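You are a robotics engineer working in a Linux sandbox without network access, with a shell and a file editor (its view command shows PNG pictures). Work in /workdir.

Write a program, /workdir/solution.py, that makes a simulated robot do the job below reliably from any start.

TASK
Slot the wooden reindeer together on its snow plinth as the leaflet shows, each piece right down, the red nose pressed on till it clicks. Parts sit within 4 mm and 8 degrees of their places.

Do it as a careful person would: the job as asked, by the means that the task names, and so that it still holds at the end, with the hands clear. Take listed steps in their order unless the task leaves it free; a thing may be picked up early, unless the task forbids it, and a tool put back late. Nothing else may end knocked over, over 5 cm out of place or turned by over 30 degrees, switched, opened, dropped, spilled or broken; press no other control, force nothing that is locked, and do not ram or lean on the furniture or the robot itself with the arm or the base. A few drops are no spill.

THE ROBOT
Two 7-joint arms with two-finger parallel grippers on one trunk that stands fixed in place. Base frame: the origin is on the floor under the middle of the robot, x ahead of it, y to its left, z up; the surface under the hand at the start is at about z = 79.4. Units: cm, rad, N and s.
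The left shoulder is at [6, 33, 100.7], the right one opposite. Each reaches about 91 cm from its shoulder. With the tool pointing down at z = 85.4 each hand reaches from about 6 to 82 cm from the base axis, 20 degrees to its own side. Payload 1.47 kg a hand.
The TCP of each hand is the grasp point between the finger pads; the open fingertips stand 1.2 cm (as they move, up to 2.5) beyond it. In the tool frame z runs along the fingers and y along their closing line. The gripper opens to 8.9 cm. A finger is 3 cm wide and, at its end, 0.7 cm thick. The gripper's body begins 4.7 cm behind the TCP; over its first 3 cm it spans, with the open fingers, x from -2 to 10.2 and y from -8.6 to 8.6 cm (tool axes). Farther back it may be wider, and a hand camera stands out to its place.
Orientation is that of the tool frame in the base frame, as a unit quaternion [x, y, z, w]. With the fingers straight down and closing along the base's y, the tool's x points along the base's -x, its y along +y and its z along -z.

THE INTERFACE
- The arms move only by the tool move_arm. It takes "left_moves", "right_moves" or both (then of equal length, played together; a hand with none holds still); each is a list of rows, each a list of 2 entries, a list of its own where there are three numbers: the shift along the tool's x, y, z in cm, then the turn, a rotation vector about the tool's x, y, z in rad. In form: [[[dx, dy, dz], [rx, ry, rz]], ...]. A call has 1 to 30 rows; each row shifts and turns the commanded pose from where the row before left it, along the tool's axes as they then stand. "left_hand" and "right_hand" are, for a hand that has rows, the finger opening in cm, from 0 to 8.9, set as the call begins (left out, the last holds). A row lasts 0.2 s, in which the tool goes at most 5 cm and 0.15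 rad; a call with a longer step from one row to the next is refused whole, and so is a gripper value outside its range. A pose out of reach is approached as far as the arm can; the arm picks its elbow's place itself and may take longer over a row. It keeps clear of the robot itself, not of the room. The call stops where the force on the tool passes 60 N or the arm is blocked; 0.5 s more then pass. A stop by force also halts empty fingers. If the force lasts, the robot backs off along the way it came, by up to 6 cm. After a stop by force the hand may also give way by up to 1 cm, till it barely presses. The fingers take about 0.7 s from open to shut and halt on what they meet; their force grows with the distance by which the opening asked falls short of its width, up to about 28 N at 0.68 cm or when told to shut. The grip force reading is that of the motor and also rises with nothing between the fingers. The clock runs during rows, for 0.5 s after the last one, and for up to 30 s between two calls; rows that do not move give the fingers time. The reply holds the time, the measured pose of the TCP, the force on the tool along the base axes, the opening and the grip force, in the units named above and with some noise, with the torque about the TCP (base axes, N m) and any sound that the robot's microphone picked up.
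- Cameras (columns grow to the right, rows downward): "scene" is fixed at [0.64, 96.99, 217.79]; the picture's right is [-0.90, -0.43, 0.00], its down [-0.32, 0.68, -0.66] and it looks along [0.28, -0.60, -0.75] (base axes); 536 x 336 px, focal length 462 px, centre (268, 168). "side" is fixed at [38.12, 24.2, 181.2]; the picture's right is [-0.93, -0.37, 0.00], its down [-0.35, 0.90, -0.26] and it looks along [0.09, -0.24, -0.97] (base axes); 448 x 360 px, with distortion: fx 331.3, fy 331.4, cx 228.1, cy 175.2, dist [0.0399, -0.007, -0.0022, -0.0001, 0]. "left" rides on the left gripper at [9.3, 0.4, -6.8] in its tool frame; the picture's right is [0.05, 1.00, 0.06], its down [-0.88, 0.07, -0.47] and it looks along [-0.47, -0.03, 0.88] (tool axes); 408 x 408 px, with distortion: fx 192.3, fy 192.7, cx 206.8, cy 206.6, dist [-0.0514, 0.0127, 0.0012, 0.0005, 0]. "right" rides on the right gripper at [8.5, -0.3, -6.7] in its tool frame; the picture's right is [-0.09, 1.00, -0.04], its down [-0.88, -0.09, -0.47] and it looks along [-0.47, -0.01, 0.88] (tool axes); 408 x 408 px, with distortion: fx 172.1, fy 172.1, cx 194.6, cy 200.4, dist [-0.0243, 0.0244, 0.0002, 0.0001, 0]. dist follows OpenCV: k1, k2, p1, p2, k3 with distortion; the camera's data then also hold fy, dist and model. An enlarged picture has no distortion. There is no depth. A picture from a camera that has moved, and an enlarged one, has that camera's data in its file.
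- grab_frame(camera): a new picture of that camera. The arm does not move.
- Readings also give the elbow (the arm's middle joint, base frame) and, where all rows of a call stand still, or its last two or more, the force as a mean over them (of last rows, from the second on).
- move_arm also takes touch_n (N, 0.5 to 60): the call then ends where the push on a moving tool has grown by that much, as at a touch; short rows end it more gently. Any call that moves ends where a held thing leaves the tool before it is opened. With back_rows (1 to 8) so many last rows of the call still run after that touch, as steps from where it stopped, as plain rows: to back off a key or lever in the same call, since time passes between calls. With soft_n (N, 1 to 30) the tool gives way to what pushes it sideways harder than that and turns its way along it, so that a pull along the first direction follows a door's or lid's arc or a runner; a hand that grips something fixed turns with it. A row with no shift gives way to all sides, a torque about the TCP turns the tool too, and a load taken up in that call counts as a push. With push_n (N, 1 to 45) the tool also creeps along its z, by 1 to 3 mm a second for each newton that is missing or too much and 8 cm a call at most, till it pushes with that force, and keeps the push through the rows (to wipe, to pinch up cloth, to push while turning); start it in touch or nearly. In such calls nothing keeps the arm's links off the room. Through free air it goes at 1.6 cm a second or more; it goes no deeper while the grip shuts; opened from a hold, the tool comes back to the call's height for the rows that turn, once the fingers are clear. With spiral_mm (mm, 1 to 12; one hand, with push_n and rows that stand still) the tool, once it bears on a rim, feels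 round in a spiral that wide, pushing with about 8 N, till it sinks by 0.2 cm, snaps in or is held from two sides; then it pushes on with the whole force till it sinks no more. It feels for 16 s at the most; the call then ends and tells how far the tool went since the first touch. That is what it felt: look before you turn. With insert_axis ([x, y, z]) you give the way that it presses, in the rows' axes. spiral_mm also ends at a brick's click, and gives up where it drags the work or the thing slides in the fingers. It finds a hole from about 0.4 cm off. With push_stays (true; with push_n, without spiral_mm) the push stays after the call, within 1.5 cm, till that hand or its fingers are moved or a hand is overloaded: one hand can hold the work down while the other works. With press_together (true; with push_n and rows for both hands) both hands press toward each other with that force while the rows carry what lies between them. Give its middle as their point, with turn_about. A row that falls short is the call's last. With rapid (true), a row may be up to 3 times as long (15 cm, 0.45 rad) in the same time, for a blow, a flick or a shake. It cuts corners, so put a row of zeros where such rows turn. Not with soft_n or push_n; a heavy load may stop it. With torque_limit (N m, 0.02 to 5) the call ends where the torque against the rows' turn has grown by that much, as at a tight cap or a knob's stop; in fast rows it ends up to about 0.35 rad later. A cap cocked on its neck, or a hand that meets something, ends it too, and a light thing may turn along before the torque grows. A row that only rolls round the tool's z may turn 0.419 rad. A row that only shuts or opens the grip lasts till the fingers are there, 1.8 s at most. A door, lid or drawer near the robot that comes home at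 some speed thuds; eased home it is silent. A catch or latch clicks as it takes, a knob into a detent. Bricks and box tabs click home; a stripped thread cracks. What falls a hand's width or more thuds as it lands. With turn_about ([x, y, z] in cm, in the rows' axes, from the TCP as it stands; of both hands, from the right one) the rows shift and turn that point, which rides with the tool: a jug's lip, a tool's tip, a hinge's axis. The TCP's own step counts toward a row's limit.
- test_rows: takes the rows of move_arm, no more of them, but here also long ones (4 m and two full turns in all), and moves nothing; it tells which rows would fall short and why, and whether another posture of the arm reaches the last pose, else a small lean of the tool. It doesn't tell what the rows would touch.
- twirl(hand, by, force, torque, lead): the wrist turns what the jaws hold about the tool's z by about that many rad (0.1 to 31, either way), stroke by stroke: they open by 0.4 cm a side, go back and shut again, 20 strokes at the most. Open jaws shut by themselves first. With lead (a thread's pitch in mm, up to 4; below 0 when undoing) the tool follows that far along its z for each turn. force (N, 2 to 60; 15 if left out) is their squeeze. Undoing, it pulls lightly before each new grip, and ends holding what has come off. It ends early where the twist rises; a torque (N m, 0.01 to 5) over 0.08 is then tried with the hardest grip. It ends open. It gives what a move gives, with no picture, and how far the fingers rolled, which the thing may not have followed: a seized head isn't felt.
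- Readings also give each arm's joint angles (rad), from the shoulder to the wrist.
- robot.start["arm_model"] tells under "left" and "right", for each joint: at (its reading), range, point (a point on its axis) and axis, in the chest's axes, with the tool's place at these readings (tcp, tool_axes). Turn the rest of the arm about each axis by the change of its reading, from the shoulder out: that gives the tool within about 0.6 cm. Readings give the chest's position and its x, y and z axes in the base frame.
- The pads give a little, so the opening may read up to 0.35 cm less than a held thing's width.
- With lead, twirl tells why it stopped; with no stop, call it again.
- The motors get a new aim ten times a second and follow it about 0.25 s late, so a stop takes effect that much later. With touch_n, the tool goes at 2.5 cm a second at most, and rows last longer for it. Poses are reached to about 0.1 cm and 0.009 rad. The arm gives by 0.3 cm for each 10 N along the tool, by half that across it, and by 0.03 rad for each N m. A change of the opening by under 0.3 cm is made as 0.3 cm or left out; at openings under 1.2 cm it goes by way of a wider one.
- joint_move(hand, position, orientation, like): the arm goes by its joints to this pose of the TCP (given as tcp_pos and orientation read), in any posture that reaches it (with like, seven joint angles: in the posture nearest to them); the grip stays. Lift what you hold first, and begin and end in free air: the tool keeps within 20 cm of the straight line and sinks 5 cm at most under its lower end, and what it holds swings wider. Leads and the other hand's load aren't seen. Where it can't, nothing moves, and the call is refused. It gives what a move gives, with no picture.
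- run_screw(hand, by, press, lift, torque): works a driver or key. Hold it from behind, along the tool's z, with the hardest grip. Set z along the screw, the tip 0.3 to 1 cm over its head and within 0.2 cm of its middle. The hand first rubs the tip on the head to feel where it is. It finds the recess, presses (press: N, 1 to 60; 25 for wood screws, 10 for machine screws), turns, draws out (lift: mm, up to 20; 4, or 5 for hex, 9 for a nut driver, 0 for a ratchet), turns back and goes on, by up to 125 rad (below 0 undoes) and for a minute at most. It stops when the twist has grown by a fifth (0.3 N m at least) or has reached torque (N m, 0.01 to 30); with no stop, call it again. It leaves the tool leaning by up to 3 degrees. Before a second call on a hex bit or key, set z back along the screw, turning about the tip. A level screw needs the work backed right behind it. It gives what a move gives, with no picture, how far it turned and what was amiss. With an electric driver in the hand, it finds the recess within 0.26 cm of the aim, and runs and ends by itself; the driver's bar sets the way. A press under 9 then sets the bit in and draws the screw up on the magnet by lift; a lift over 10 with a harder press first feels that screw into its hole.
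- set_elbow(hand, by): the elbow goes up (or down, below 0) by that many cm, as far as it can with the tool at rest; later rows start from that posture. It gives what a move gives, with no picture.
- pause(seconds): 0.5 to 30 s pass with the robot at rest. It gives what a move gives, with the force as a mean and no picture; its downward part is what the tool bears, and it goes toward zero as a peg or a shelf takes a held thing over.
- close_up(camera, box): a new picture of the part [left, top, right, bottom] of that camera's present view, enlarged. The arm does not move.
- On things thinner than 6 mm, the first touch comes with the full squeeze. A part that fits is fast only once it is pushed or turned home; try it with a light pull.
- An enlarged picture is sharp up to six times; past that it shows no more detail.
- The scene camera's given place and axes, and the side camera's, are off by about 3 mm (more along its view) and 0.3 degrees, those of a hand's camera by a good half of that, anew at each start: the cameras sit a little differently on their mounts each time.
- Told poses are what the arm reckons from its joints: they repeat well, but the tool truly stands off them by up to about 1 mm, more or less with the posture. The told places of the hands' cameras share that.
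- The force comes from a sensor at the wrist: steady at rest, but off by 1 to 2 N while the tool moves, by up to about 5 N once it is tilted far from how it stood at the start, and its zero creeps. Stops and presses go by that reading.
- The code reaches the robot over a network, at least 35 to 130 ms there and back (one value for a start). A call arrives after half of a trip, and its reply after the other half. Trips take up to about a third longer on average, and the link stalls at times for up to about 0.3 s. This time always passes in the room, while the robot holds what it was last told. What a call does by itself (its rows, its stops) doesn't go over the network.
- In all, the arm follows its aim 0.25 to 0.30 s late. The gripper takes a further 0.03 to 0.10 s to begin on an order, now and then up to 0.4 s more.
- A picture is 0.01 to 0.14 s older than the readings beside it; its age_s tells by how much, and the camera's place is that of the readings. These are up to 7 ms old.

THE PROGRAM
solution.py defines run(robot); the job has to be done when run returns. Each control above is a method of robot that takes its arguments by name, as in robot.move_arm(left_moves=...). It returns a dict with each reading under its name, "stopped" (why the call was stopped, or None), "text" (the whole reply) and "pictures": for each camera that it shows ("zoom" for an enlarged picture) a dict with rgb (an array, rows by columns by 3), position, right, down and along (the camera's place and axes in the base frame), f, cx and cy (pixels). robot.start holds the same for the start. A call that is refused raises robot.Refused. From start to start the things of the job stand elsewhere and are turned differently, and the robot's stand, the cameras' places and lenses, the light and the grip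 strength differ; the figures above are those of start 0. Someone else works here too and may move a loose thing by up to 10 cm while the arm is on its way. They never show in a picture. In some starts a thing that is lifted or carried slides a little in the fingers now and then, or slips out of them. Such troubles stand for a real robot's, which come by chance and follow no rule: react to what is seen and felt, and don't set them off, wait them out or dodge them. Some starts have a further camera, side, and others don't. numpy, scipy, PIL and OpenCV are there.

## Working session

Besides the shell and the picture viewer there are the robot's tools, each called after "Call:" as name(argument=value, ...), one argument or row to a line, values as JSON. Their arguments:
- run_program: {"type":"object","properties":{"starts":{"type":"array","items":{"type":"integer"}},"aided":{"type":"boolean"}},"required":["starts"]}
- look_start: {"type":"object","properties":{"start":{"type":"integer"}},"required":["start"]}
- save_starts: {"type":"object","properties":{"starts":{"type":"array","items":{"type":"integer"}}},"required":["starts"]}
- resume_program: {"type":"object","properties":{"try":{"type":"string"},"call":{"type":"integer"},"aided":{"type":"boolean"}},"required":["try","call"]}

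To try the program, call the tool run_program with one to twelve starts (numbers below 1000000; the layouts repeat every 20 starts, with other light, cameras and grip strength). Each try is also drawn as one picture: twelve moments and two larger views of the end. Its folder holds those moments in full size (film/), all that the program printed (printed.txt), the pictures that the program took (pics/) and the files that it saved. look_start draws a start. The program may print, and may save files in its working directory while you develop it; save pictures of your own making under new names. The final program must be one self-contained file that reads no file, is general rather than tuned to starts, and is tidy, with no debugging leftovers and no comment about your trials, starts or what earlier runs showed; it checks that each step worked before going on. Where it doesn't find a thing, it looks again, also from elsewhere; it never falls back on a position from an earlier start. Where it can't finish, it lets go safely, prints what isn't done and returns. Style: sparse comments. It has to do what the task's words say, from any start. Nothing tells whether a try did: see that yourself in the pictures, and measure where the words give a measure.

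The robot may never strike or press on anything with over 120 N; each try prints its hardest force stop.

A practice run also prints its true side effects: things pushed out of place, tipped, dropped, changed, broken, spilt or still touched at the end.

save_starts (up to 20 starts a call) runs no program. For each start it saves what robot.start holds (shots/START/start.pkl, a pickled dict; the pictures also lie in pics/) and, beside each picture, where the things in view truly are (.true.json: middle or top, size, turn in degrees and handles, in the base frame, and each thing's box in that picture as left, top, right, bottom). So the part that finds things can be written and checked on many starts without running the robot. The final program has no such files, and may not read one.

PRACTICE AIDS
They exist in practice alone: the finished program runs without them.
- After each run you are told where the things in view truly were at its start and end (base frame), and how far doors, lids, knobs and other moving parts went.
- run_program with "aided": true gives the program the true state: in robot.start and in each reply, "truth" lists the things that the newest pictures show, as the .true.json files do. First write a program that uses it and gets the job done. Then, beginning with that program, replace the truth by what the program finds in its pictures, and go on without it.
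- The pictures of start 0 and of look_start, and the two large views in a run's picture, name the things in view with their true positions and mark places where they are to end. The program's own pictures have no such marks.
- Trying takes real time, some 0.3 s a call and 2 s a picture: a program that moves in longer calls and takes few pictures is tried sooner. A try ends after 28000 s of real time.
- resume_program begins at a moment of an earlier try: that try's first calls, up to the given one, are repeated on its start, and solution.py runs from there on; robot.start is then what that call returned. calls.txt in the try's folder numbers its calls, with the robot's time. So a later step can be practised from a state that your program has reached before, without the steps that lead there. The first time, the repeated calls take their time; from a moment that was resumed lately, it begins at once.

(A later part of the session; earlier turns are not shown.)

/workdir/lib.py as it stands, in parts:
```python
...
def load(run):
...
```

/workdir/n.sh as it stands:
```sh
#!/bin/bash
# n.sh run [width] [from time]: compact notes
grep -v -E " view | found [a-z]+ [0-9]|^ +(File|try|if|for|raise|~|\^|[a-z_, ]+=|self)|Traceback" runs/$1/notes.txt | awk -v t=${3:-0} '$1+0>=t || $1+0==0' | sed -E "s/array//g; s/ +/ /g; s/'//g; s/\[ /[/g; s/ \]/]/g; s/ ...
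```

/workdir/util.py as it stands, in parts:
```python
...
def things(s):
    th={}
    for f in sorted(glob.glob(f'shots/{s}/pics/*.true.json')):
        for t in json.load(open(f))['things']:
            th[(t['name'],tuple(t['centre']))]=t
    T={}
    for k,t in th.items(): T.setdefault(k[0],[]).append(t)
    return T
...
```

Call:
run_program(
  starts=[310,311,312,313,314,315,316,317,318,319],
)

```text
start 310: the program ran to its end; ended at 618 s after 436 calls; force stops 0; side effects: none; picture: runs/057_start310/film.png
truly, at the start (base frame, cm): pair of legs middle [55.7, 19.8, 79.4], turned 31.0 degrees; pair of legs middle [55.5, 11.0, 79.4], turned 3.0 degrees; reindeer rib middle [46.6, 20.4, 76.7], turned 90.0 degrees; reindeer rib middle [44.4, 9.9, 76.7], turned 98.0 degrees; red saddle middle [37.6, 14.7, 76.9], turned 90.0 degrees; white tail middle [36.7, -25.0, 76.6], turned 90.0 degrees; pair of ears middle [38.3, -38.1, 75.6], turned 83.0 degrees; pair of antlers middle [43.4, -32.3, 78.4], turned 93.0 degrees; reindeer body middle [55.6, -32.9, 79.4], turned -90.0 degrees; red nose middle [37.5, -19.0, 74.8], turned -90.0 degrees; reindeer board middle [46.2, -9.9, 74.2], turned -90.0 degrees; snow plinth middle [50.4, -8.9, 74.8], turned -90.0 degrees
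truly, at the end (base frame, cm): pair of legs middle [50.4, -4.0, 80.0], turned 0.0 degrees; pair of legs middle [50.5, -13.8, 80.0], turned 0.0 degrees; reindeer rib middle [50.5, -6.5, 84.8], turned -180.0 degrees; reindeer rib middle [50.5, -11.4, 84.8], turned -179.0 degrees; red saddle middle [50.5, -9.0, 85.0], turned 1.0 degrees; white tail middle [50.4, -2.1, 86.6], turned 1.0 degrees; pair of ears middle [50.6, -15.7, 91.8], turned 1.0 degrees; pair of antlers middle [50.6, -17.8, 94.4], turned -179.0 degrees; reindeer body middle [50.5, -11.7, 87.1], turned -89.0 degrees; red nose middle [50.6, -21.7, 92.1], turned -89.0 degrees; reindeer board middle [46.2, -9.9, 74.2], turned -90.0 degrees; snow plinth middle [50.5, -8.9, 74.8], turned -90.0 degrees; brass candle cup middle [56.7, -65.3, 75.6], turned -136.0 degrees
The reindeer is built.

start 311: the program ran to its end; ended at 638 s after 440 calls; force stops 0; side effects: none; picture: runs/057_start311/film.png
truly, at the start (base frame, cm): pair of legs middle [49.7, 26.4, 80.4], turned 163.0 degrees; pair of legs middle [51.9, 13.3, 80.4], turned -138.0 degrees; reindeer rib middle [41.9, 23.4, 77.7], turned 97.0 degrees; reindeer rib middle [45.1, 11.5, 77.7], turned 105.0 degrees; red saddle middle [32.4, 18.0, 78.0], turned 103.0 degrees; white tail middle [38.0, -20.1, 77.6], turned 97.0 degrees; pair of ears middle [40.6, -30.3, 76.7], turned 105.0 degrees; pair of antlers middle [45.9, -27.6, 79.4], turned 97.0 degrees; reindeer body middle [54.5, -24.0, 80.3], turned -86.0 degrees; red nose middle [34.8, -15.4, 75.9], turned 178.0 degrees; snow plinth middle [48.9, -3.5, 75.9], turned -83.0 degrees; reindeer board middle [45.0, -4.9, 75.3], turned -83.0 degrees; reindeer leaflet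 middle [77.2, -2.5, 86.7], turned -95.0 degrees
truly, at the end (base frame, cm): pair of legs middle [48.3, 1.1, 80.9], turned -173.0 degrees; pair of legs middle [49.5, -8.0, 80.9], turned -173.0 degrees; reindeer rib middle [48.6, -1.2, 85.5], turned 8.0 degrees; reindeer rib middle [49.2, -5.8, 85.5], turned -172.0 degrees; red saddle middle [48.9, -3.5, 85.8], turned -172.0 degrees; white tail middle [48.0, 2.9, 87.3], turned 8.0 degrees; pair of ears middle [49.7, -9.7, 92.3], turned -172.0 degrees; pair of antlers middle [50.0, -11.8, 94.8], turned 7.0 degrees; reindeer body middle [49.2, -6.1, 87.8], turned -82.0 degrees; red nose middle [50.4, -15.4, 92.6], turned 177.0 degrees; brass candle cup middle [64.2, -53.5, 76.6], turned -34.0 degrees; reindeer board middle [45.0, -4.9, 75.3], turned -83.0 degrees; snow plinth middle [48.9, -3.5, 75.9], turned -83.0 degrees
Trying again: the rib has been moved.
The reindeer is built.

start 312: the program ran to its end; ended at 888 s after 480 calls; force stops 0; side effects: none; picture: runs/057_start312/film.png
truly, at the start (base frame, cm): pair of legs middle [58.2, 13.1, 86.5], turned -167.0 degrees; pair of legs middle [57.2, 3.6, 86.5], turned 21.0 degrees; reindeer rib middle [49.4, 16.1, 83.5], turned 81.0 degrees; reindeer rib middle [45.0, 4.8, 83.5], turned 75.0 degrees; red saddle middle [37.0, 11.4, 83.8], turned 71.0 degrees; white tail middle [29.0, -30.3, 83.4], turned 86.0 degrees; pair of ears middle [31.0, -42.9, 82.4], turned 76.0 degrees; pair of antlers middle [37.2, -38.8, 85.4], turned 91.0 degrees; reindeer body middle [50.0, -41.6, 86.4], turned -99.0 degrees; red nose middle [26.3, -33.7, 81.5], turned -22.0 degrees; snow plinth middle [48.5, -15.5, 81.5], turned -99.0 degrees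; reindeer board middle [43.9, -15.7, 80.9], turned -99.0 degrees
truly, at the end (base frame, cm): pair of legs middle [47.7, -20.7, 87.0], turned 171.0 degrees; pair of legs middle [49.4, -10.3, 87.0], turned 171.0 degrees; reindeer rib middle [66.9, 12.9, 80.0], turned -84.0 degrees; reindeer rib middle [48.1, -18.1, 92.2], turned 171.0 degrees; red saddle middle [37.0, 11.3, 83.8], turned 71.0 degrees; white tail middle [29.0, -30.3, 83.4], turned 87.0 degrees; pair of ears middle [31.1, -42.9, 82.4], turned 76.0 degrees; pair of antlers middle [37.2, -38.8, 85.4], turned 91.0 degrees; reindeer body middle [48.1, -18.4, 94.7], turned -99.0 degrees; red nose middle [46.4, -29.0, 100.1], turned -67.0 degrees; reindeer board middle [43.9, -15.8, 80.9], turned -99.0 degrees; snow plinth middle [48.5, -15.5, 81.5], turned -99.0 degrees
Trying again: the legs slipped out of the fingers.
Trying again: the legs slipped out of the fingers.
Trying again: the rib slipped out of the fingers.
Trying again: the rib could not be grasped.
Trying again: the rib could not be grasped.
Trying again: the rib could not be grasped.
Trying again: the rib could not be grasped.
Trying again: the rib could not be grasped.
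Trying again: the rib could not be grasped.
Not done: hind rib, saddle, tail, ears, antlers (the rib could not be grasped).

start 313: the program ran to its end; ended at 770 s after 510 calls; force stops 0; side effects: none; picture: runs/057_start313/film.png
truly, at the start (base frame, cm): pair of legs middle [61.2, 28.0, 82.9], turned -176.0 degrees; pair of legs middle [62.1, 19.2, 82.9], turned -153.0 degrees; reindeer rib middle [53.5, 29.1, 79.9], turned 96.0 degrees; reindeer rib middle [53.1, 17.2, 79.9], turned 96.0 degrees; red saddle middle [43.2, 22.1, 80.2], turned 96.0 degrees; white tail middle [46.4, -19.2, 79.8], turned 96.0 degrees; pair of ears middle [45.4, -33.5, 78.7], turned 101.0 degrees; pair of antlers middle [54.4, -25.3, 81.8], turned 109.0 degrees; reindeer body middle [66.8, -25.4, 82.8], turned -84.0 degrees; red nose middle [48.5, -3.8, 77.9], turned 6.0 degrees; reindeer board middle [54.6, -2.5, 77.2], turned -84.0 degrees; snow plinth middle [58.9, -1.1, 77.9], turned -84.0 degrees
truly, at the end (base frame, cm): pair of legs middle [58.4, 4.0, 83.5], turned -174.0 degrees; pair of legs middle [59.5, -6.2, 83.5], turned -174.0 degrees; reindeer rib middle [58.7, 1.4, 88.7], turned -174.0 degrees; reindeer rib middle [59.2, -3.7, 88.7], turned -174.0 degrees; red saddle middle [58.9, -1.1, 89.0], turned -174.0 degrees; white tail middle [58.2, 6.0, 90.7], turned -174.0 degrees; pair of ears middle [59.7, -8.0, 96.4], turned 6.0 degrees; pair of antlers middle [59.9, -10.3, 99.3], turned -174.0 degrees; reindeer body middle [59.2, -4.0, 91.3], turned -84.0 degrees; red nose middle [60.3, -14.3, 96.8], turned 6.0 degrees
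Trying again: the ears slipped out of the fingers.
The reindeer is built.

start 314: the program ran to its end; ended at 664 s after 440 calls; force stops 0; side effects: none; picture: runs/057_start314/film.png
truly, at the start (base frame, cm): pair of legs middle [72.4, 28.9, 87.2], turned 15.0 degrees; pair of legs middle [70.5, 17.1, 87.2], turned -171.0 degrees; reindeer rib middle [62.7, 31.5, 84.2], turned 83.0 degrees; reindeer rib middle [61.3, 19.4, 84.2], turned 83.0 degrees; red saddle middle [52.4, 26.6, 84.5], turned 83.0 degrees; white tail middle [46.4, -15.9, 84.1], turned 83.0 degrees; pair of ears middle [47.7, -29.6, 83.1], turned 77.0 degrees; pair of antlers middle [55.1, -25.1, 86.1], turned 83.0 degrees; reindeer body middle [65.7, -26.7, 87.1], turned -97.0 degrees; red nose middle [41.5, -10.2, 81.4], turned -65.0 degrees; reindeer board middle [58.5, -0.9, 81.6], turned -97.0 degrees; snow plinth middle [63.2, -0.4, 82.3], turned -97.0 degrees
truly, at the end (base frame, cm): pair of legs middle [63.8, 4.9, 87.8], turned -7.0 degrees; pair of legs middle [62.6, -5.7, 87.8], turned 173.0 degrees; reindeer rib middle [63.5, 2.2, 92.9], turned 173.0 degrees; reindeer rib middle [62.9, -3.1, 92.9], turned 174.0 degrees; red saddle middle [63.2, -0.4, 93.1], turned -6.0 degrees; white tail middle [64.0, 6.9, 94.8], turned 173.0 degrees; pair of ears middle [62.4, -7.6, 100.4], turned -7.0 degrees; pair of antlers middle [62.1, -9.9, 103.2], turned 173.0 degrees; reindeer body middle [62.9, -3.4, 95.4], turned -96.0 degrees; red nose middle [61.6, -14.1, 100.7], turned 25.0 degrees
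The reindeer is built.

start 315: the program ran to its end; ended at 740 s after 470 calls; force stops 0; side effects: none; picture: runs/057_start315/film.png
truly, at the start (base frame, cm): pair of legs middle [64.1, 28.7, 82.1], turned -167.0 degrees; pair of legs middle [63.2, 15.7, 82.1], turned -91.0 degrees; reindeer rib middle [51.5, 27.7, 79.1], turned 79.0 degrees; reindeer rib middle [52.1, 15.6, 79.1], turned 86.0 degrees; red saddle middle [45.9, 21.6, 79.4], turned 90.0 degrees; white tail middle [42.5, -19.7, 79.0], turned 89.0 degrees; pair of ears middle [40.6, -33.1, 78.0], turned 86.0 degrees; pair of antlers middle [50.3, -28.7, 81.0], turned 86.0 degrees; reindeer body middle [60.6, -27.7, 82.1], turned -92.0 degrees; red nose middle [48.5, -18.4, 77.1], turned -163.0 degrees; reindeer board middle [52.8, -4.0, 76.5], turned -91.0 degrees; snow plinth middle [57.3, -3.1, 77.1], turned -91.0 degrees; reindeer leaflet middle [79.6, -4.8, 89.2], turned -92.0 degrees
truly, at the end (base frame, cm): pair of legs middle [57.5, 2.1, 82.7], turned 179.0 degrees; pair of legs middle [57.2, -8.3, 82.7], turned -1.0 degrees; reindeer rib middle [57.4, -0.5, 87.9], turned -1.0 degrees; reindeer rib middle [57.3, -5.7, 87.9], turned -1.0 degrees; red saddle middle [57.3, -3.1, 88.2], turned 179.0 degrees; white tail middle [57.5, 4.0, 89.8], turned -1.0 degrees; pair of ears middle [57.2, -10.2, 95.5], turned -1.0 degrees; pair of antlers middle [57.1, -12.5, 98.3], turned -1.0 degrees; reindeer body middle [57.3, -6.1, 90.4], turned -91.0 degrees; red nose middle [57.0, -16.6, 95.8], turned -148.0 degrees; brass candle cup middle [64.8, -58.3, 77.9], turned -73.0 degrees
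Trying again: the rib slipped out of the fingers.
The reindeer is built.

start 316: the program ran to its end; ended at 639 s after 446 calls; force stops 0; side effects: none; picture: runs/057_start316/film.png
truly, at the start (base frame, cm): pair of legs middle [68.4, 24.3, 83.3], turned -11.0 degrees; pair of legs middle [65.7, 12.7, 83.3], turned -146.0 degrees; reindeer rib middle [57.1, 27.6, 80.1], turned 73.0 degrees; reindeer rib middle [56.0, 14.7, 80.1], turned 78.0 degrees; red saddle middle [49.2, 21.7, 80.4], turned 77.0 degrees; white tail middle [37.6, -19.6, 80.0], turned 78.0 degrees; pair of ears middle [34.6, -33.9, 78.9], turned 78.0 degrees; pair of antlers middle [45.5, -29.8, 82.1], turned 78.0 degrees; reindeer body middle [54.7, -32.0, 83.2], turned -101.0 degrees; red nose middle [43.6, -4.3, 78.0], turned 49.0 degrees; reindeer board middle [51.2, -5.5, 77.3], turned -102.0 degrees; snow plinth middle [56.0, -5.5, 78.0], turned -102.0 degrees
truly, at the end (base frame, cm): pair of legs middle [57.2, -0.2, 83.9], turned -12.0 degrees; pair of legs middle [55.0, -10.8, 83.9], turned 168.0 degrees; reindeer rib middle [56.6, -2.9, 89.4], turned -12.0 degrees; reindeer rib middle [55.5, -8.2, 89.4], turned 168.0 degrees; red saddle middle [56.1, -5.6, 89.7], turned -12.0 degrees; white tail middle [57.6, 1.8, 91.5], turned 168.0 degrees; pair of ears middle [54.6, -12.7, 97.6], turned 168.0 degrees; pair of antlers middle [54.1, -15.1, 100.6], turned -12.0 degrees; reindeer body middle [55.5, -8.5, 92.1], turned -102.0 degrees; red nose middle [53.3, -19.3, 97.9], turned 50.0 degrees; brass candle cup middle [59.9, -58.2, 78.7], turned -87.0 degrees; brass candle cup middle [56.2, -64.7, 78.7], turned -65.0 degrees; reindeer board middle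 [51.2, -5.5, 77.3], turned -102.0 degrees; snow plinth middle [56.1, -5.5, 78.0], turned -102.0 degrees
The reindeer is built.

start 317: the program ran to its end; ended at 698 s after 452 calls; force stops 0; side effects: none; picture: runs/057_start317/film.png
truly, at the start (base frame, cm): pair of legs middle [80.0, 32.5, 85.4], turned 12.0 degrees; pair of legs middle [78.0, 22.5, 85.4], turned 163.0 degrees; reindeer rib middle [70.3, 35.4, 82.3], turned 76.0 degrees; reindeer rib middle [67.3, 23.3, 82.3], turned 76.0 degrees; red saddle middle [59.3, 31.7, 82.6], turned 76.0 degrees; white tail middle [48.1, -10.3, 82.2], turned 76.0 degrees; pair of ears middle [43.2, -23.3, 81.1], turned 86.0 degrees; pair of antlers middle [55.7, -20.7, 84.3], turned 76.0 degrees; reindeer body middle [68.5, -22.9, 85.3], turned -105.0 degrees; red nose middle [50.6, -2.9, 80.2], turned -159.0 degrees; reindeer board middle [62.0, 3.3, 79.6], turned -104.0 degrees; snow plinth middle [66.8, 3.3, 80.2], turned -104.0 degrees; brass candle cup middle [61.5, -50.5, 80.9], turned -84.0 degrees
truly, at the end (base frame, cm): pair of legs middle [68.1, 8.4, 86.0], turned -13.0 degrees; pair of legs middle [65.6, -2.0, 86.0], turned 166.0 degrees; reindeer rib middle [67.5, 5.8, 91.3], turned 167.0 degrees; reindeer rib middle [66.2, 0.5, 91.3], turned 167.0 degrees; red saddle middle [66.8, 3.2, 91.6], turned -13.0 degrees; white tail middle [68.5, 10.4, 93.3], turned 167.0 degrees; pair of ears middle [65.2, -3.9, 99.1], turned 167.0 degrees; pair of antlers middle [64.6, -6.3, 102.0], turned 167.0 degrees; reindeer body middle [66.2, 0.2, 93.9], turned -103.0 degrees; red nose middle [63.7, -10.4, 99.5], turned -159.0 degrees; brass candle cup middle [61.5, -50.5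, 80.9], turned -84.0 degrees; brass candle cup middle [61.1, -61.5, 80.9], turned -64.0 degrees
The reindeer is built.

start 318: the program ran to its end; ended at 836 s after 483 calls; force stops 0; side effects: none; picture: runs/057_start318/film.png
truly, at the start (base frame, cm): pair of legs middle [68.7, 22.8, 76.8], turned 1.0 degrees; pair of legs middle [65.6, 11.3, 76.8], turned -175.0 degrees; reindeer rib middle [61.2, 23.3, 74.0], turned 77.0 degrees; reindeer rib middle [57.1, 12.4, 74.0], turned 77.0 degrees; red saddle middle [49.8, 19.9, 74.3], turned 77.0 degrees; white tail middle [39.9, -18.2, 73.9], turned 77.0 degrees; pair of ears middle [36.9, -31.0, 73.0], turned 77.0 degrees; pair of antlers middle [46.8, -27.5, 75.8], turned 77.0 degrees; reindeer body middle [56.3, -30.1, 76.8], turned -103.0 degrees; red nose middle [43.2, -11.3, 72.2], turned 76.0 degrees; reindeer board middle [52.4, -5.7, 71.6], turned -103.0 degrees; snow plinth middle [56.7, -5.8, 72.2], turned -103.0 degrees; reindeer leaflet middle [78.7, -16.6, 83.1], turned -100.0 degrees
truly, at the end (base frame, cm): pair of legs middle [58.0, -1.1, 77.4], turned -13.0 degrees; pair of legs middle [55.7, -10.6, 77.4], turned 167.0 degrees; reindeer rib middle [56.3, -8.2, 82.2], turned -13.0 degrees; reindeer rib middle [57.4, -3.5, 82.2], turned -13.0 degrees; red saddle middle [56.8, -5.9, 82.5], turned 167.0 degrees; white tail middle [58.4, 0.7, 84.0], turned -13.0 degrees; pair of ears middle [55.3, -12.3, 89.3], turned 167.0 degrees; pair of antlers middle [54.8, -14.4, 91.9], turned -13.0 degrees; reindeer body middle [56.2, -8.5, 84.6], turned -103.0 degrees; red nose middle [53.9, -18.2, 89.6], turned 75.0 degrees; brass candle cup middle [52.0, -55.7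, 72.8], turned -126.0 degrees; brass candle cup middle [53.0, -62.7, 72.8], turned -101.0 degrees; brass candle cup middle [60.6, -56.2, 72.8], turned -77.0 degrees; beeswax candle middle [66.4, -54.1, 75.7], turned -150.0 degrees; reindeer board middle [52.4, -5.7, 71.6], turned -103.0 degrees
Trying again: the rib slipped out of the fingers.
The reindeer is built.

start 319: the program ran to its end; ended at 761 s after 527 calls; force stops 0; side effects: none; picture: runs/057_start319/film.png
truly, at the start (base frame, cm): pair of legs middle [61.5, 34.5, 82.2], turned -9.0 degrees; pair of legs middle [64.1, 21.1, 82.2], turned 6.0 degrees; reindeer rib middle [52.6, 30.6, 79.2], turned 100.0 degrees; reindeer rib middle [52.6, 19.1, 79.2], turned 109.0 degrees; red saddle middle [44.6, 23.3, 79.5], turned 100.0 degrees; white tail middle [50.5, -16.5, 79.1], turned 100.0 degrees; pair of ears middle [51.5, -30.7, 78.1], turned 99.0 degrees; pair of antlers middle [59.0, -22.8, 81.2], turned 96.0 degrees; reindeer body middle [70.8, -21.0, 82.2], turned -80.0 degrees; red nose middle [56.1, -11.7, 77.2], turned 133.0 degrees; reindeer board middle [57.4, 0.3, 76.5], turned -80.0 degrees; snow plinth middle [61.4, 2.0, 77.2], turned -80.0 degrees
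truly, at the end (base frame, cm): pair of legs middle [60.0, 8.4, 82.8], turned 13.0 degrees; pair of legs middle [62.2, -1.3, 82.8], turned 13.0 degrees; reindeer rib middle [60.6, 5.9, 88.1], turned -167.0 degrees; reindeer rib middle [61.7, 1.1, 88.1], turned -167.0 degrees; red saddle middle [61.1, 3.5, 88.4], turned 13.0 degrees; white tail middle [59.6, 10.2, 90.1], turned 13.0 degrees; pair of ears middle [62.6, -3.1, 95.9], turned -167.0 degrees; pair of antlers middle [63.1, -5.3, 98.7], turned 13.0 degrees; reindeer body middle [61.8, 0.8, 90.7], turned -77.0 degrees; red nose middle [64.0, -9.1, 96.2], turned 100.0 degrees
Trying again: the nose has been moved.
The reindeer is built.
```

View /workdir/runs/057_start312/film.png

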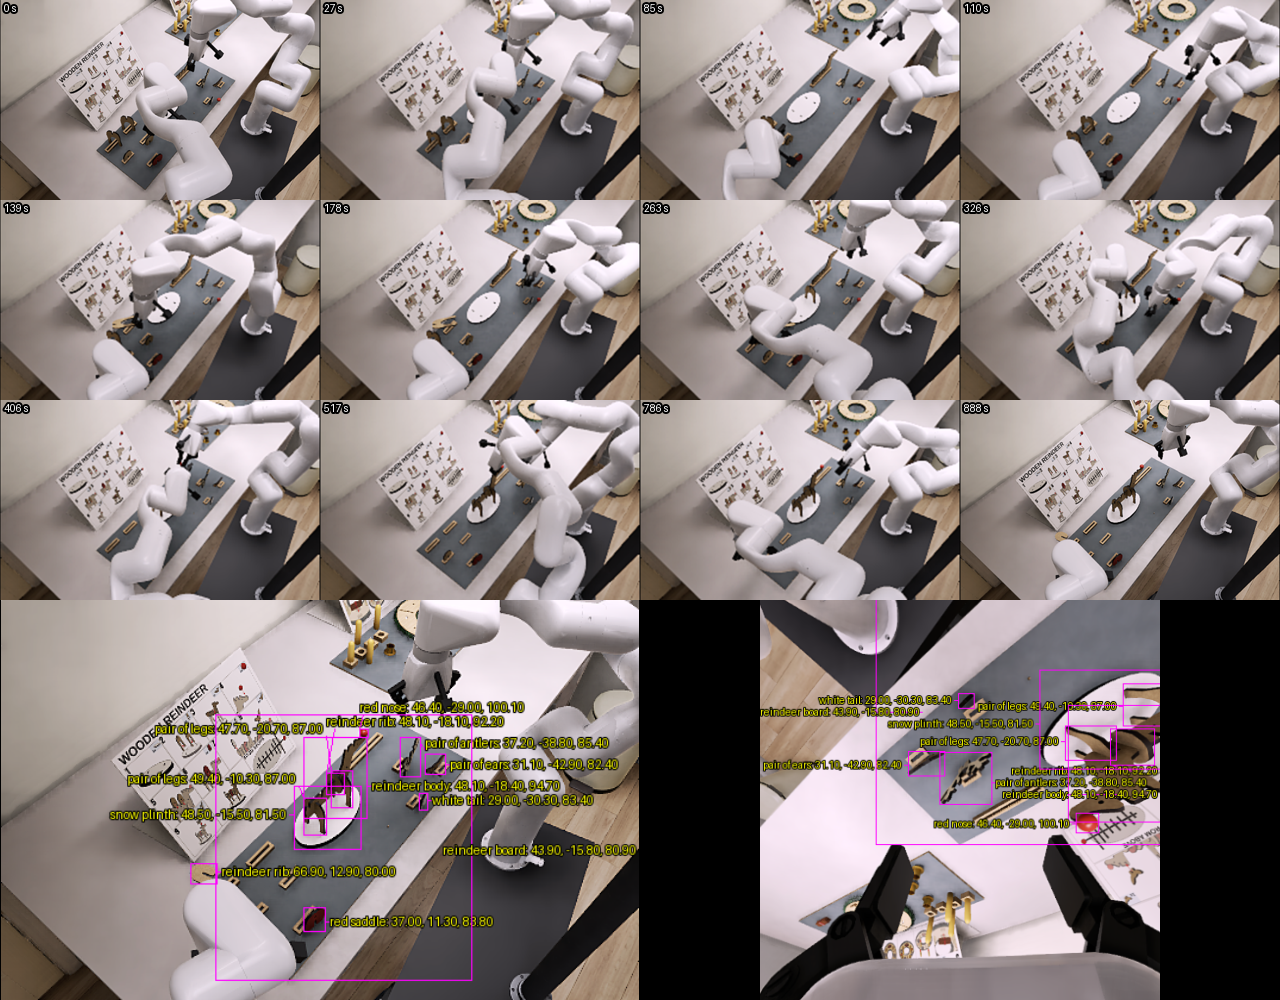

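```bash
cd /workdir; cat util.py; ls shots | tr '\n' ' '; ls shots/12 shots/12/pics; python3 - <<'EOF'
import json,glob
f=glob.glob('shots/12/pics/*scene*.true.json')[0]
d=json.load(open(f));d=d if isinstance(d,list) else d.get('things',d)
for t in d:
    if 'leaflet' in t['name'] or 'board' in t['name']: print(t)
print([t['name'] for t in d])
EOF
```

```text
import json,glob,pickle,numpy as np
def things(s):
    th={}
    for f in sorted(glob.glob(f'shots/{s}/pics/*.true.json')):
        for t in json.load(open(f))['things']:
            th[(t['name'],tuple(t['centre']))]=t
    T={}
    for k,t in th.items(): T.setdefault(k[0],[]).append(t)
    return T
def start(s): return pickle.load(open(f'shots/{s}/start.pkl','rb'))
0 1 10 1003 1014 1023 1034 1043 1054 1063 1074 1083 1094 11 1103 1114 1123 1134 1143 1154 12 13 14 15 16 17 18 19 2 20 209 21 22 23 24 25 26 27 28 29 3 30 31 32 33 34 35 36 37 38 39 4 5 6 7 8 9 shots/12:
pics
start.pkl

shots/12/pics:
000_left.json
000_left.png
000_left.true.json
000_right.json
000_right.png
000_right.true.json
000_scene.json
000_scene.png
000_scene.true.json
000_side.json
000_side.png
000_side.true.json
{'name': 'reindeer board', 'centre': [43.9, -15.7, 80.9], 'size': [76.8, 29.3, 2.3], 'yaw': -99.0, 'tilt': 0, 'foot_top_z': [79.7, 82.0], 'box': [152, 82, 385, 336]}
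{'name': 'reindeer leaflet', 'centre': [79.3, -11.1, 93.7], 'size': [44.4, 20.3, 28.0], 'yaw': -93.0, 'tilt': 0, 'foot_top_z': [79.7, 107.7], 'box': [271, 0, 441, 183]}
['pair of legs', 'pair of legs', 'reindeer rib', 'reindeer rib', 'red saddle', 'white tail', 'pair of ears', 'pair of antlers', 'reindeer body', 'red nose', 'reindeer board', 'snow plinth', 'reindeer leaflet']
```

```bash
cd /workdir; python3 - <<'EOF'
from util import *
np.set_printoptions(precision=1,suppress=True)
for s in range(40):
    T=things(s)
    if 'reindeer leaflet' not in T or 'snow plinth' not in T: print(s,'-');continue
    L,P,B=T['reindeer leaflet'][0],T['snow plinth'][0],T['reindeer board'][0]
    k=B['size'][0]/76;a=np.radians(P['yaw']);R=np.array([[np.cos(a),np.sin(a)],[-np.sin(a),np.cos(a)]])
    c=R@(np.array(L['centre'])-P['centre'])[:2];d=np.radians(L['yaw']-P['yaw'])
    x,y=np.array([np.cos(d),np.sin(d)]),np.array([-np.sin(d),np.cos(d)])
    if s<20 or s%5==0: print(s,'k %.2f'%k,c,L['yaw']-P['yaw'],np.array(L['size'])/[k,k,B['size'][2]/2.1],'front corners',[(c+e*x*L['size'][0]/2-y*L['size'][1]/2)/k for e in(-1,1)])
EOF
cat src/h_search.py | sed -n 1,168p; cat src/g_fit.py; cat src/c_pic.py
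```

```text
0 -
1 k 0.97 [ 5.4 28.7] -17.0 [42.  19.3 25.8] front corners [array([-17.3,  26.3]), array([22.8, 14.1])]
2 k 0.91 [-8.5 22.3] 1.0 [43.3 19.8 24.8] front corners [array([-30.8,  14.2]), array([12.5, 15. ])]
3 k 0.95 [ 3.4 26.2] -6.0 [42.3 19.3 25.2] front corners [array([-18.4,  20.3]), array([23.6, 15.9])]
4 -
5 k 0.96 [-3.1 24.3] 9.0 [44.9 20.6 24.9] front corners [array([-23.8,  11.6]), array([20.5, 18.6])]
6 k 0.91 [ 7.8 21.8] 1.0 [42.6 19.5 24.6] front corners [array([-12.6,  13.8]), array([30. , 14.5])]
7 k 0.95 [-3.5 25.7] -1.0 [42.3 19.4 24.2] front corners [array([-25. ,  17.6]), array([17.3, 16.9])]
8 -
9 -
10 k 0.95 [ 0.8 27.1] -4.0 [43.3 19.8 25.9] front corners [array([-21.4,  20.2]), array([21.7, 17.2])]
11 k 0.89 [ 2.5 28.2] -12.0 [44.2 20.3 26. ] front corners [array([-21. ,  26.5]), array([22.3, 17.3])]
12 k 1.01 [-9.2 29.7] 6.0 [43.9 20.1 25.6] front corners [array([-29.9,  17.1]), array([13.8, 21.7])]
13 -
14 -
15 k 1.00 [ 1.3 22.3] -1.0 [44.1 20.2 25.3] front corners [array([-20.9,  12.7]), array([23.2, 11.9])]
16 -
17 -
18 k 0.94 [ 5.6 23.9] 3.0 [42.5 19.5 25.2] front corners [array([-14.8,  14.6]), array([27.7, 16.8])]
19 -
20 -
22 -
23 -
24 -
25 k 0.96 [-3.1 24.3] 9.0 [44.9 20.6 24.9] front corners [array([-23.8,  11.6]), array([20.5, 18.6])]
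28 -
29 -
30 k 0.95 [ 0.8 27.1] -4.0 [43.3 19.8 25.9] front corners [array([-21.4,  20.2]), array([21.7, 17.2])]
32 -
33 -
34 -
35 -
36 -
37 -
39 -
# ---------------------------------------------------------------- searching for parts

PAIRS = np.triu_indices(3)


def silhouette(picture, thing, mask):
    points = thing.outline()
    if ((points - picture.T[:3, 3]) @ picture.T[:3, 2]).min() > 1:
        for polygon in thing.plate.shadows(np.round(picture.project(points)).astype(np.int32)):
            cv2.fillPoly(mask, [polygon], 1)


class Evidence:
    """What the pixels of a picture look like against the board, and how its edges run in the board's axes."""

    def __init__(self, picture, board):
        self.picture = picture
        u, v = np.meshgrid(np.arange(*BOARD[:2], 0.5), np.arange(*BOARD[2:], 0.5))
        pixels = picture.project(board.at(np.c_[u.ravel(), v.ravel(), 0 * u.ravel()]))
        pixels = pixels[picture.inside(pixels)]
        soft = cv2.GaussianBlur(picture.smooth, (0, 0), 0.6)
        colours = tint(soft)
        ground = sample(colours, pixels) if len(pixels) > 50 else colours.reshape(-1, 3)
        light, red, yellow = np.moveaxis(colours - np.median(ground, axis=0), 2, 0)
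        self.red = ramp(red - 0.5 * np.abs(yellow), 0.35, 0.6)
        self.dark = ramp(light, -0.3, -0.7) * (1 - self.red)
        self.dark *= 1 - cv2.morphologyEx(self.dark, cv2.MORPH_OPEN, np.ones((int(picture.f / 20),) * 2, np.uint8))
        self.light = ramp(light, 0.15, 0.4)
        self.wood = ramp(red + yellow, 0.15, 0.35) * (1 - self.red)

        gx, gy = (cv2.Sobel(np.log(soft + 25), -1, i, 1 - i) / 8 for i in (1, 0))
        power = (gx * gx + gy * gy).mean(2) + 0.035 ** 2
        c, s = ((v.mean(2) / power)[..., None] for v in (gx * gx - gy * gy, 2 * gx * gy))
        axes = board.T[:3, :3].T @ picture.T[:3, :3]
        grid = np.stack(np.meshgrid(*(np.arange(n) for n in picture.size)), -1)
        a, b = (axes[:, i] - (grid[..., i, None] - picture.centre[i]) / picture.f * axes[:, 2] for i in (0, 1))
        (a1, a2), (b1, b2) = ([w[..., k] for k in PAIRS] for w in (a, b))
        self.runs = c * (b1 * b2 - a1 * a2) - s * (a1 * b2 + b1 * a2)

        far = picture.T[:3, 3] + 60 * picture.rays(grid[4::8, 4::8])
        # the room's floor, which shows in front of the table, looks much like the parts
        v = apply(inverse(board.T), picture.on_level(grid[4::8, 4::8], board.T[2, 3]))[..., 1] / board.stretch[0]
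        brown = cv2.morphologyEx(self.wood, cv2.MORPH_OPEN, np.ones((int(picture.f / 6),) * 2, np.uint8))
        hidden = 1.0 * ((v < BOARD[2] - 8) | (v < BOARD[2] - 2) & (brown[4::8, 4::8] > 0.3))
        for T, opening in picture.hands:
            hidden += hand_hides(T, opening, picture.T[:3, 3], far.reshape(-1, 3)).reshape(hidden.shape)
        self.hidden = cv2.resize(hidden, tuple(picture.size)) > 0.01

    def free(self, known):
        """The pixels that neither a hand nor a known thing accounts for."""
        mask = self.hidden.astype(np.uint8)
        for thing in known:
            silhouette(self.picture, thing, mask)
        return 1 - cv2.dilate(mask, np.ones((3, 3), np.uint8))

    def layers(self, kind, known):
        """Votes for a cut edge, a face and the six terms of an edge's run, then each pixel's weight."""
        face = {'saddle': self.red, 'tail': 0.5 - 0.5 * self.red, 'antlers': 0.5 + 0.3 * self.wood,
                'plinth': self.light}.get(kind, self.wood)
        votes = np.dstack([self.dark, np.maximum(face, 0.5 * self.dark) - 0.5, self.runs, np.ones_like(face)])
        votes = cv2.GaussianBlur((votes * self.free(known)[..., None]).astype(np.float32), (0, 0), 1.0)
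        return [np.ascontiguousarray(v) for v in np.split(votes, 3, axis=2)]


class Scan:
    """Votes of several pictures, level by level over a zone of the board, for where one part is."""

    CELL, GRADES = 0.25, 50

    def __init__(self, part, evidence, known, board, zone):
        self.part, self.board, self.levels = part, board, {}
        self.layers = [(e.picture, e.layers(part.kind, known)) for e in evidence]
        self.low = np.array(zone[::2]) * board.stretch[0]
        self.size = np.ceil((np.array(zone[1::2]) * board.stretch[0] - self.low) / self.CELL).astype(int)
        self.pad = int(0.6 * np.linalg.norm(part.plate.high - part.plate.low) / self.CELL) + 2

    def votes(self, level):
        if level not in self.levels:
            total, corner = 0, [*(self.low - self.pad * self.CELL), level * self.CELL]
            for picture, layers in self.layers:
                K = np.array([[picture.f, 0, picture.centre[0]], [0, picture.f, picture.centre[1]], [0, 0, 1]])
                M = inverse(picture.T) @ self.board.T
                H = K @ np.column_stack([M[:3, 0] * self.CELL, M[:3, 1] * self.CELL, apply(M, corner)])
                total += np.dstack([cv2.warpPerspective(layer, H, tuple(self.size + 2 * self.pad),
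                                                        flags=cv2.INTER_LINEAR | cv2.WARP_INVERSE_MAP)
                                    for layer in layers])
            votes = np.moveaxis(total[..., :8] / (total[..., 8:] + 0.7), 2, 0)
            self.levels[level] = np.clip(np.round(votes * self.GRADES), -127, 127).astype(np.int8, order='C')
        return self.levels[level]

    def probes(self, A, spins):
        """Points of the part, each with the weights that it gives to the eight votes at each spin."""
        plate, upright = self.part.plate, abs(A[2, 2]) < 0.5
        top = 0.0 if upright else plate.half * np.sign(A[2, 2])
        cut, inner, rim, tangents = (v[::max(1, len(v) // n)] for v, n in (
            (plate.points[plate.normals @ A[2, :2] > 0.45], 30), (plate.inner, 30), (plate.points, 70),
            (plate.tangents, 70)))
        for layer, (points, side) in enumerate(((cut, 0.0), (inner, top))):
            yield from (((*point, side), np.eye(8)[[layer]] / len(points)) for point in points)
        for i, (point, tangent) in enumerate(zip(rim, unit(tangents @ A[:3, :2].T))):
            runs = spins @ tangent
            terms = runs[:, PAIRS[0]] * runs[:, PAIRS[1]] * (2 - np.eye(3))[PAIRS]
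            yield (*point, plate.half * (-1) ** i if upright else top), np.pad(2 / len(rim) * terms, ((0, 0), (2, 0)))

    def poses(self, R, height, count):
        """The likeliest poses, with their scores, of the part tilted by R with its lowest point at this height."""
        plate, rest = self.part.plate, pose(R=R)
        middle = apply(rest @ self.part.shaping, (plate.low + plate.high) / 2)
        rest[:3, 3] = [-middle[0], -middle[1], height - apply(rest @ self.part.shaping, plate.corners)[:, 2].min()]
        A, body = rest @ self.part.shaping, self.part.kind == 'body'
        repeats = 2 if R[2, 2] > 0.99 and not body else 1
        turns = np.radians(np.arange(0, 360 / repeats, 3 if body else 5))
        spins = np.array([rot(UP * turn) for turn in turns])
        scores = np.zeros((len(turns), self.size[1], self.size[0]), np.float32)
        for point, weights in self.probes(A, spins[1::3]):
            place = apply(A, point) / self.CELL
            votes = np.tensordot((weights / self.GRADES).astype(np.float32), self.votes(round(place[2])), 1)
            for k, (i, j, _) in enumerate(np.round(spins @ place).astype(int) + self.pad):
                scores[k] += votes[k // 3 % len(votes), j:j + self.size[1], i:i + self.size[0]]
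        found = []
        for _ in range(count):
            k, j, i = np.unravel_index(scores.argmax(), scores.shape)
            place = [*(self.low + self.CELL * np.array([i, j])), 0]
            found.append((scores[k, j, i], self.board.T @ pose(place, spins[k]) @ rest))
            scores[np.cos((turns - turns[k]) * repeats) > 0.8, max(j - 5, 0):j + 6, max(i - 5, 0):i + 6] = -9
        return found

    def standing(self):
        return self.poses(np.eye(3), 0.0, 5)

    def lying(self):
        heights = np.array([-BOARD_THICK, 0, HOLDER_HIGH / 2, HOLDER_HIGH, PLINTH_HIGH]) * self.board.stretch[1]
        found = [v for R in self.faces() for height in heights for v in self.poses(R, height, 4)]
        return best_of(found, 10) + [v for height in heights[[0, -1]] for v in self.poses(np.eye(3), height, 2)]

    def leaning(self):
        return best_of([v for R in self.faces() for tilt in (0.25, 0.5, 0.8, 1.1, 1.35, 1.57)
                        for way in np.arange(8) * np.pi / 4 for height in (0.0, 1.5)
                        for v in self.poses(rot(tilt * heading(way)) @ R, height, 1)], 24)

    def faces(self):
        return [rot([sign * np.pi / 2, 0, 0]) for sign in (1, -1)[:1 + (self.part.kind == 'body')]]


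def best_of(scored, count):
    return sorted(scored, key=lambda v: -v[0])[:count]


def red_balls(evidence, known, radius):
    """Places where red blobs of the nose's size meet in two pictures."""
    rays, places = [], []
    for e in evidence:
        stats, middles = cv2.connectedComponentsWithStats(((e.red > 0.5) * e.free(known)).astype(np.uint8))[2:]
        for area, middle in zip(stats[1:, 4], middles[1:]):
            ray = e.picture.rays(middle)
            if area > 20:
                rays.append((e.picture.T[:3, 3], unit(ray), np.sqrt(area / np.pi / (ray @ ray) ** 1.5) / e.picture.f))
    for i, a in enumerate(rays):
        for b in rays[:i]:
            if np.linalg.norm(a[0] - b[0]) < 4:
                continue
            lengths = np.linalg.lstsq(np.c_[a[1], -b[1]], b[0] - a[0], rcond=None)[0]
            ends = [v[0] + v[1] * length for v, length in zip((a, b), lengths)]
            sizes = lengths * [a[2], b[2]] / radius
            if np.linalg.norm(ends[0] - ends[1]) < 0.7 and sizes.min() > 0.55 and sizes.max() < 1.35 \
                    and all(np.linalg.norm(ends[0] - place) > 0.5 for place in places):
                places.append(np.mean(ends, 0))
    return places
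# ---------------------------------------------------------------- fitting shapes to pictures

def sample(image, pixels):
    pixels = np.asarray(pixels, np.float32)
    grid = pixels.reshape(len(pixels), -1, 2)
    values = cv2.remap(image, grid[..., 0], grid[..., 1], cv2.INTER_LINEAR, borderMode=cv2.BORDER_REPLICATE)
    return values.reshape(pixels.shape[:-1] + image.shape[2:])


def ramp(value, zero, one):
    return np.clip((value - zero) / (one - zero), 0, 1)


def tint(rgb):
    """Brightness, red over green and green over blue, as logarithms."""
    log = np.log(rgb + 10.0)
    return np.stack([np.log(rgb.mean(-1) + 10.0), log[..., 0] - log[..., 1], log[..., 1] - log[..., 2]], -1)


def in_sight(picture, points, things):
    eye = picture.T[:3, 3]
    seen = picture.inside(picture.project(points), 3)
    for thing in things:
        seen[seen] = ~thing.hides(eye, points[seen])
    for T, opening in picture.hands:
        seen[seen] = ~hand_hides(T, opening, eye, points[seen])
    return seen


class Trace:
    """The edges of one thing in one picture."""

    def __init__(self, picture, thing, things):
        self.picture, self.thing = picture, thing
        plate, A = thing.plate, thing.A
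        eye = apply(inverse(A), picture.T[:3, 3])
        self.pixel = max((thing.middle - picture.T[:3, 3]) @ picture.T[:3, 2], 5.0) / picture.f
        points, tangents, outward, face, clear = plate.edges(eye)
        seen = in_sight(picture, apply(A, points + 0.06 * clear), things)
        across = points * [1, 1, -1]
        self.points, self.tangents, self.outward = points, tangents, outward
        pixels, normals = self.lines()
        band = ((picture.project(apply(A, across)) - pixels) * normals).sum(1)
        # contrast: 1 where the dark cut lies inside, -1 where it lies outside, 0 where only the face shows
        contrast = np.where(face > 0, np.where(band > 1.0, -1, 0), 1) * plate.dark_cut
        seen &= (face > 0) | (np.abs(band) > 2.5) | (tangents[:, 2] > 0.5)
        # edges that run toward the eye are thinned out in step with their foreshortening
        seen &= np.arange(len(seen)) * 0.618 % 1 < np.linalg.norm(np.cross(tangents, unit(eye - points)), axis=1)
        self.points, self.tangents, self.outward = points[seen], tangents[seen], outward[seen]
        self.contrast, self.count = contrast[seen], int(seen.sum())
        self.weight, self.found, self.normals = np.zeros(self.count), pixels[seen], normals[seen]
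        inner = plate.face_points(eye)
        self.inner = inner[in_sight(picture, apply(A, inner), things)]

    def lines(self):
        A, project = self.thing.A, self.picture.project
        pixels = project(apply(A, self.points))
        normals = unit(project(apply(A, self.points + 0.01 * self.tangents)) - pixels)[:, ::-1] * [1, -1]
        away = project(apply(A, self.points + 0.01 * self.outward)) - pixels
        return pixels, normals * np.where((normals * away).sum(1) < 0, -1, 1)[:, None]

    def search(self, reach):
        """Looks for each edge point within `reach` cm of where it is expected."""
        pixels, self.normals = self.lines()
        grain = max(1.0, 0.035 / self.pixel)
        reach = max(reach / self.pixel, 2.5 * grain)
        offsets = grain * np.arange(-np.ceil(reach / grain) - 3, np.ceil(reach / grain) + 3.1, 0.5)
        image = self.picture.smooth
        profile = sample(image, pixels[:, None] + offsets[:, None] * self.normals[:, None])
        slope = 2 * gaussian_filter1d(profile, 1.2, axis=1, order=1)
        contrast = self.contrast[:, None]
        colourful = np.sqrt(slope.mean(2) ** 2 + 6 * slope.var(2))
        slope = np.where(contrast == 0, colourful, contrast * slope.mean(2))
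        inside, outside = np.roll(profile, 4, 1), np.roll(profile, -4, 1)
        step = contrast * np.log((outside.max(2) + 6) / (inside.max(2) + 6))
        likely = np.where(contrast == 0, 1.0, ramp(step, -0.1, 0.5))
        if self.thing.kind == 'nose':
            likely = ramp(tint(inside)[..., 1] - tint(outside)[..., 1], 0.04, 0.3)
        elif len(self.inner) >= 4:
            colour = np.median(tint(sample(image, self.picture.project(apply(self.thing.A, self.inner)))), axis=0)
            spread = np.r_[0.8, 0.12 + 0.35 * np.abs(colour[1:])]
            like = np.exp(-0.5 * (((tint(inside) - colour) / spread) ** 2).sum(2))
            likely = likely * np.where(contrast <= 0, like, 1.0)
        peak = (slope > np.roll(slope, 1, 1)) & (slope >= np.roll(slope, -1, 1)) & (np.abs(offsets) <= reach)
        merit = peak * likely * np.sqrt(ramp(slope / (profile.mean(2) + 25), 0.02, 0.16))
        k = np.clip((merit * np.exp(-0.7 * (offsets / reach) ** 2)).argmax(1), 1, len(offsets) - 2)
        n = np.arange(self.count)
        a, b, c = slope[n, k - 1], slope[n, k], slope[n, k + 1]
        offset = offsets[k] + 0.25 * grain * np.clip((c - a) / np.maximum(2 * b - a - c, 1e-6), -1, 1)
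        self.found, self.weight = pixels + offset[:, None] * self.normals, merit[n, k]

    def misses(self):
        pixels = self.picture.project(apply(self.thing.A, self.points))
        return ((pixels - self.found) * self.normals).sum(1) * self.pixel

    def hits(self):
        return (np.abs(self.misses()) < max(0.06, 1.1 * self.pixel) * self.thing.plate.slack) & (self.weight > 0.2)


def pose_knob(things, spread, frame=None):
    """Lets things move as one, in the axes of the first; spread holds the expected size of each of six changes."""
    base = things[0].T.copy() if frame is None else frame
    offsets = [inverse(base) @ thing.T for thing in things]

    def put(x):
        moved = base @ pose(x[:3], rot(x[3:]))
        for thing, offset in zip(things, offsets):
            thing.T = moved @ offset
    return put, np.array(spread, float)


def nudges(count, scope):
    """Small changes of pose, spread evenly within the scope, the least ones first."""
    index = np.arange(count)[:, None]
    shares = (2 * (index * np.sqrt([2, 7, 3, 11, 5, 13]) % 1) - 1) * np.minimum(5 * index / count, 1)
    return np.array([pose(share[:3] * scope[:3], rot(share[3:] * np.abs(share[3:]) * scope[3:])) for share in shares])


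def stretch_knob(stretch, spread):
    base = stretch.copy()

    def put(x):
        stretch[:] = base + x
    return put, np.array(spread, float)


def mount_knob(arm):
    def put(x):
        arm.correction = pose(x[:3], rot(x[3:]))
    return put, np.array([0.2, 0.2, 0.25, 0.003, 0.003, 0.003])


def place_knob(picture, spread=0.06):
    """The arm's own error at the moment of one picture."""
    def put(x):
        picture.offset = x
    return put, np.full(3, spread)


def fit(pictures, targets, things, knobs, reaches=(0.5, 0.3, 0.15, 0.08)):
    """Turns the knobs until the targets' edges lie on those in the pictures. Returns the traces."""
    spread = np.concatenate([s for _, s in knobs])
    cuts = np.cumsum([len(s) for _, s in knobs])[:-1]
    x, traces = np.zeros(len(spread)), []

    def misses(values):
        for (put, _), part in zip(knobs, np.split(values * spread, cuts)):
            put(part)
        return np.concatenate([trace.misses() for trace in traces])

    for reach in reaches:
        traces = [Trace(picture, target, things) for picture in pictures for target in targets]
        traces = [trace for trace in traces if trace.count >= 5]
        if not traces:
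            break
        for trace in traces:
            trace.search(reach)
        trust = np.concatenate([t.weight * min(1, 50 / t.count) / (0.03 ** 2 + t.pixel ** 2) for t in traces])
        width = np.concatenate([np.full(t.count, max(reach / 4, 0.8 * t.pixel)) for t in traces])
        base = misses(x)
        J = np.column_stack([(misses(x + step) - base) / 0.01 if s else 0 * base
                             for step, s in zip(0.01 * np.eye(len(x)), spread)])
        change = np.zeros(len(x))
        for ease in (3, 2, 1.4, 1, 1, 1):
            w = trust / (1 + ((base + J @ change) / (ease * width)) ** 2) ** 1.5
            change = -np.linalg.solve(J.T @ (J * w[:, None]) + np.eye(len(x)), J.T @ (w * base) + x)
        x = x + change
        misses(x)
    return traces


def agreement(traces, thing=None, least=20):
    """The share of a thing's expected edges that the pictures show."""
    traces = [trace for trace in traces if thing in (None, trace.thing)]
    return sum(trace.hits().sum() for trace in traces) / max(least, sum(trace.count for trace in traces))


# ---------------------------------------------------------------- pictures

def camera_pose(data):
    return pose(data['position'], pointing(np.array(data['along']), np.array(data['right'])))


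class Picture:
    """An undistorted picture and where it was taken from."""

    def __init__(self, data, arm=None):
        self.f, self.centre = data['f'], np.array([data['cx'], data['cy']]) - 0.5
        self.rgb = np.ascontiguousarray(data['rgb'], np.uint8)
        if data.get('dist') is not None:
            K = np.array([[self.f, 0, self.centre[0]], [0, self.f, self.centre[1]], [0, 0, 1]])
            lens = K.copy()
            lens[1, 1] = data.get('fy', self.f)
            self.rgb = cv2.undistort(self.rgb, lens, np.array(data['dist'], float), None, K)
        self.size = np.array(self.rgb.shape[1::-1])
        self.smooth = cv2.GaussianBlur(self.rgb.astype(np.float32), (0, 0), 0.6)
        self.told, self.offset = camera_pose(data), np.zeros(3)
        self.arm = arm
        self.hands = [(a.T.copy(), a.width) for a in (arm, arm.other)] if arm else []

    @property
    def T(self):
        return shifted(self.told @ self.arm.correction if self.arm else self.told, self.offset)

    def project(self, points):
        T = self.T
        seen = (points - T[:3, 3]) @ T[:3, :3]
        return seen[..., :2] / np.maximum(seen[..., 2:], 0.5) * self.f + self.centre

    def rays(self, pixels):
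        pixels = (np.asarray(pixels, float) - self.centre) / self.f
        return np.concatenate([pixels, np.ones_like(pixels[..., :1])], -1) @ self.T[:3, :3].T

    def on_level(self, pixels, z):
        rays, eye = self.rays(pixels), self.T[:3, 3]
        return eye + rays * (z - eye[2]) / np.minimum(rays[..., 2:], -1e-3)

    def inside(self, pixels, border=0):
        return ((pixels >= border) & (pixels <= self.size - 1 - border)).all(-1)
```

```bash
cd /workdir; ls -t *.py *.sh | head -40 | tr '\n' ' '; grep -l "random" *.py; cat ev.sh; for f in $(grep -l "random" x*.py | head -2); do echo "== $f"; cat $f; done
```

```text
final_v3.py solution.py x_roll2.py e5.py x_snag.py e4.py e3.py f10.py e2.py e1.py f9.py final_v2.py x209.py t12.py sheet.py t11.py t9.py t10.py final_v1.py mk.sh j8.py j7.py j6.py n.sh dev.py j5.py j4.py ev.sh j3.py j2.py j1.py pl.py x2.py t6.py lib.py t16.py t15.py t14.py t13.py t4.py t6.py
#!/bin/bash
# ev.sh run: notable events only
for d in runs/$1; do r=${d#runs/}; echo "== $r"; ./n.sh $r ${2:-150} ${3:-0} | grep -E "END|sweep|search|PLINTH|LOST|TROUBLE|FOUND [^n]|refind|thud|passing|take |blocked|force on|passed|put down|failed|NO VIEW|short|refused|roll |Error|piece .* #[0-9]+ \.[0-5]" | grep -v " test "; done
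```

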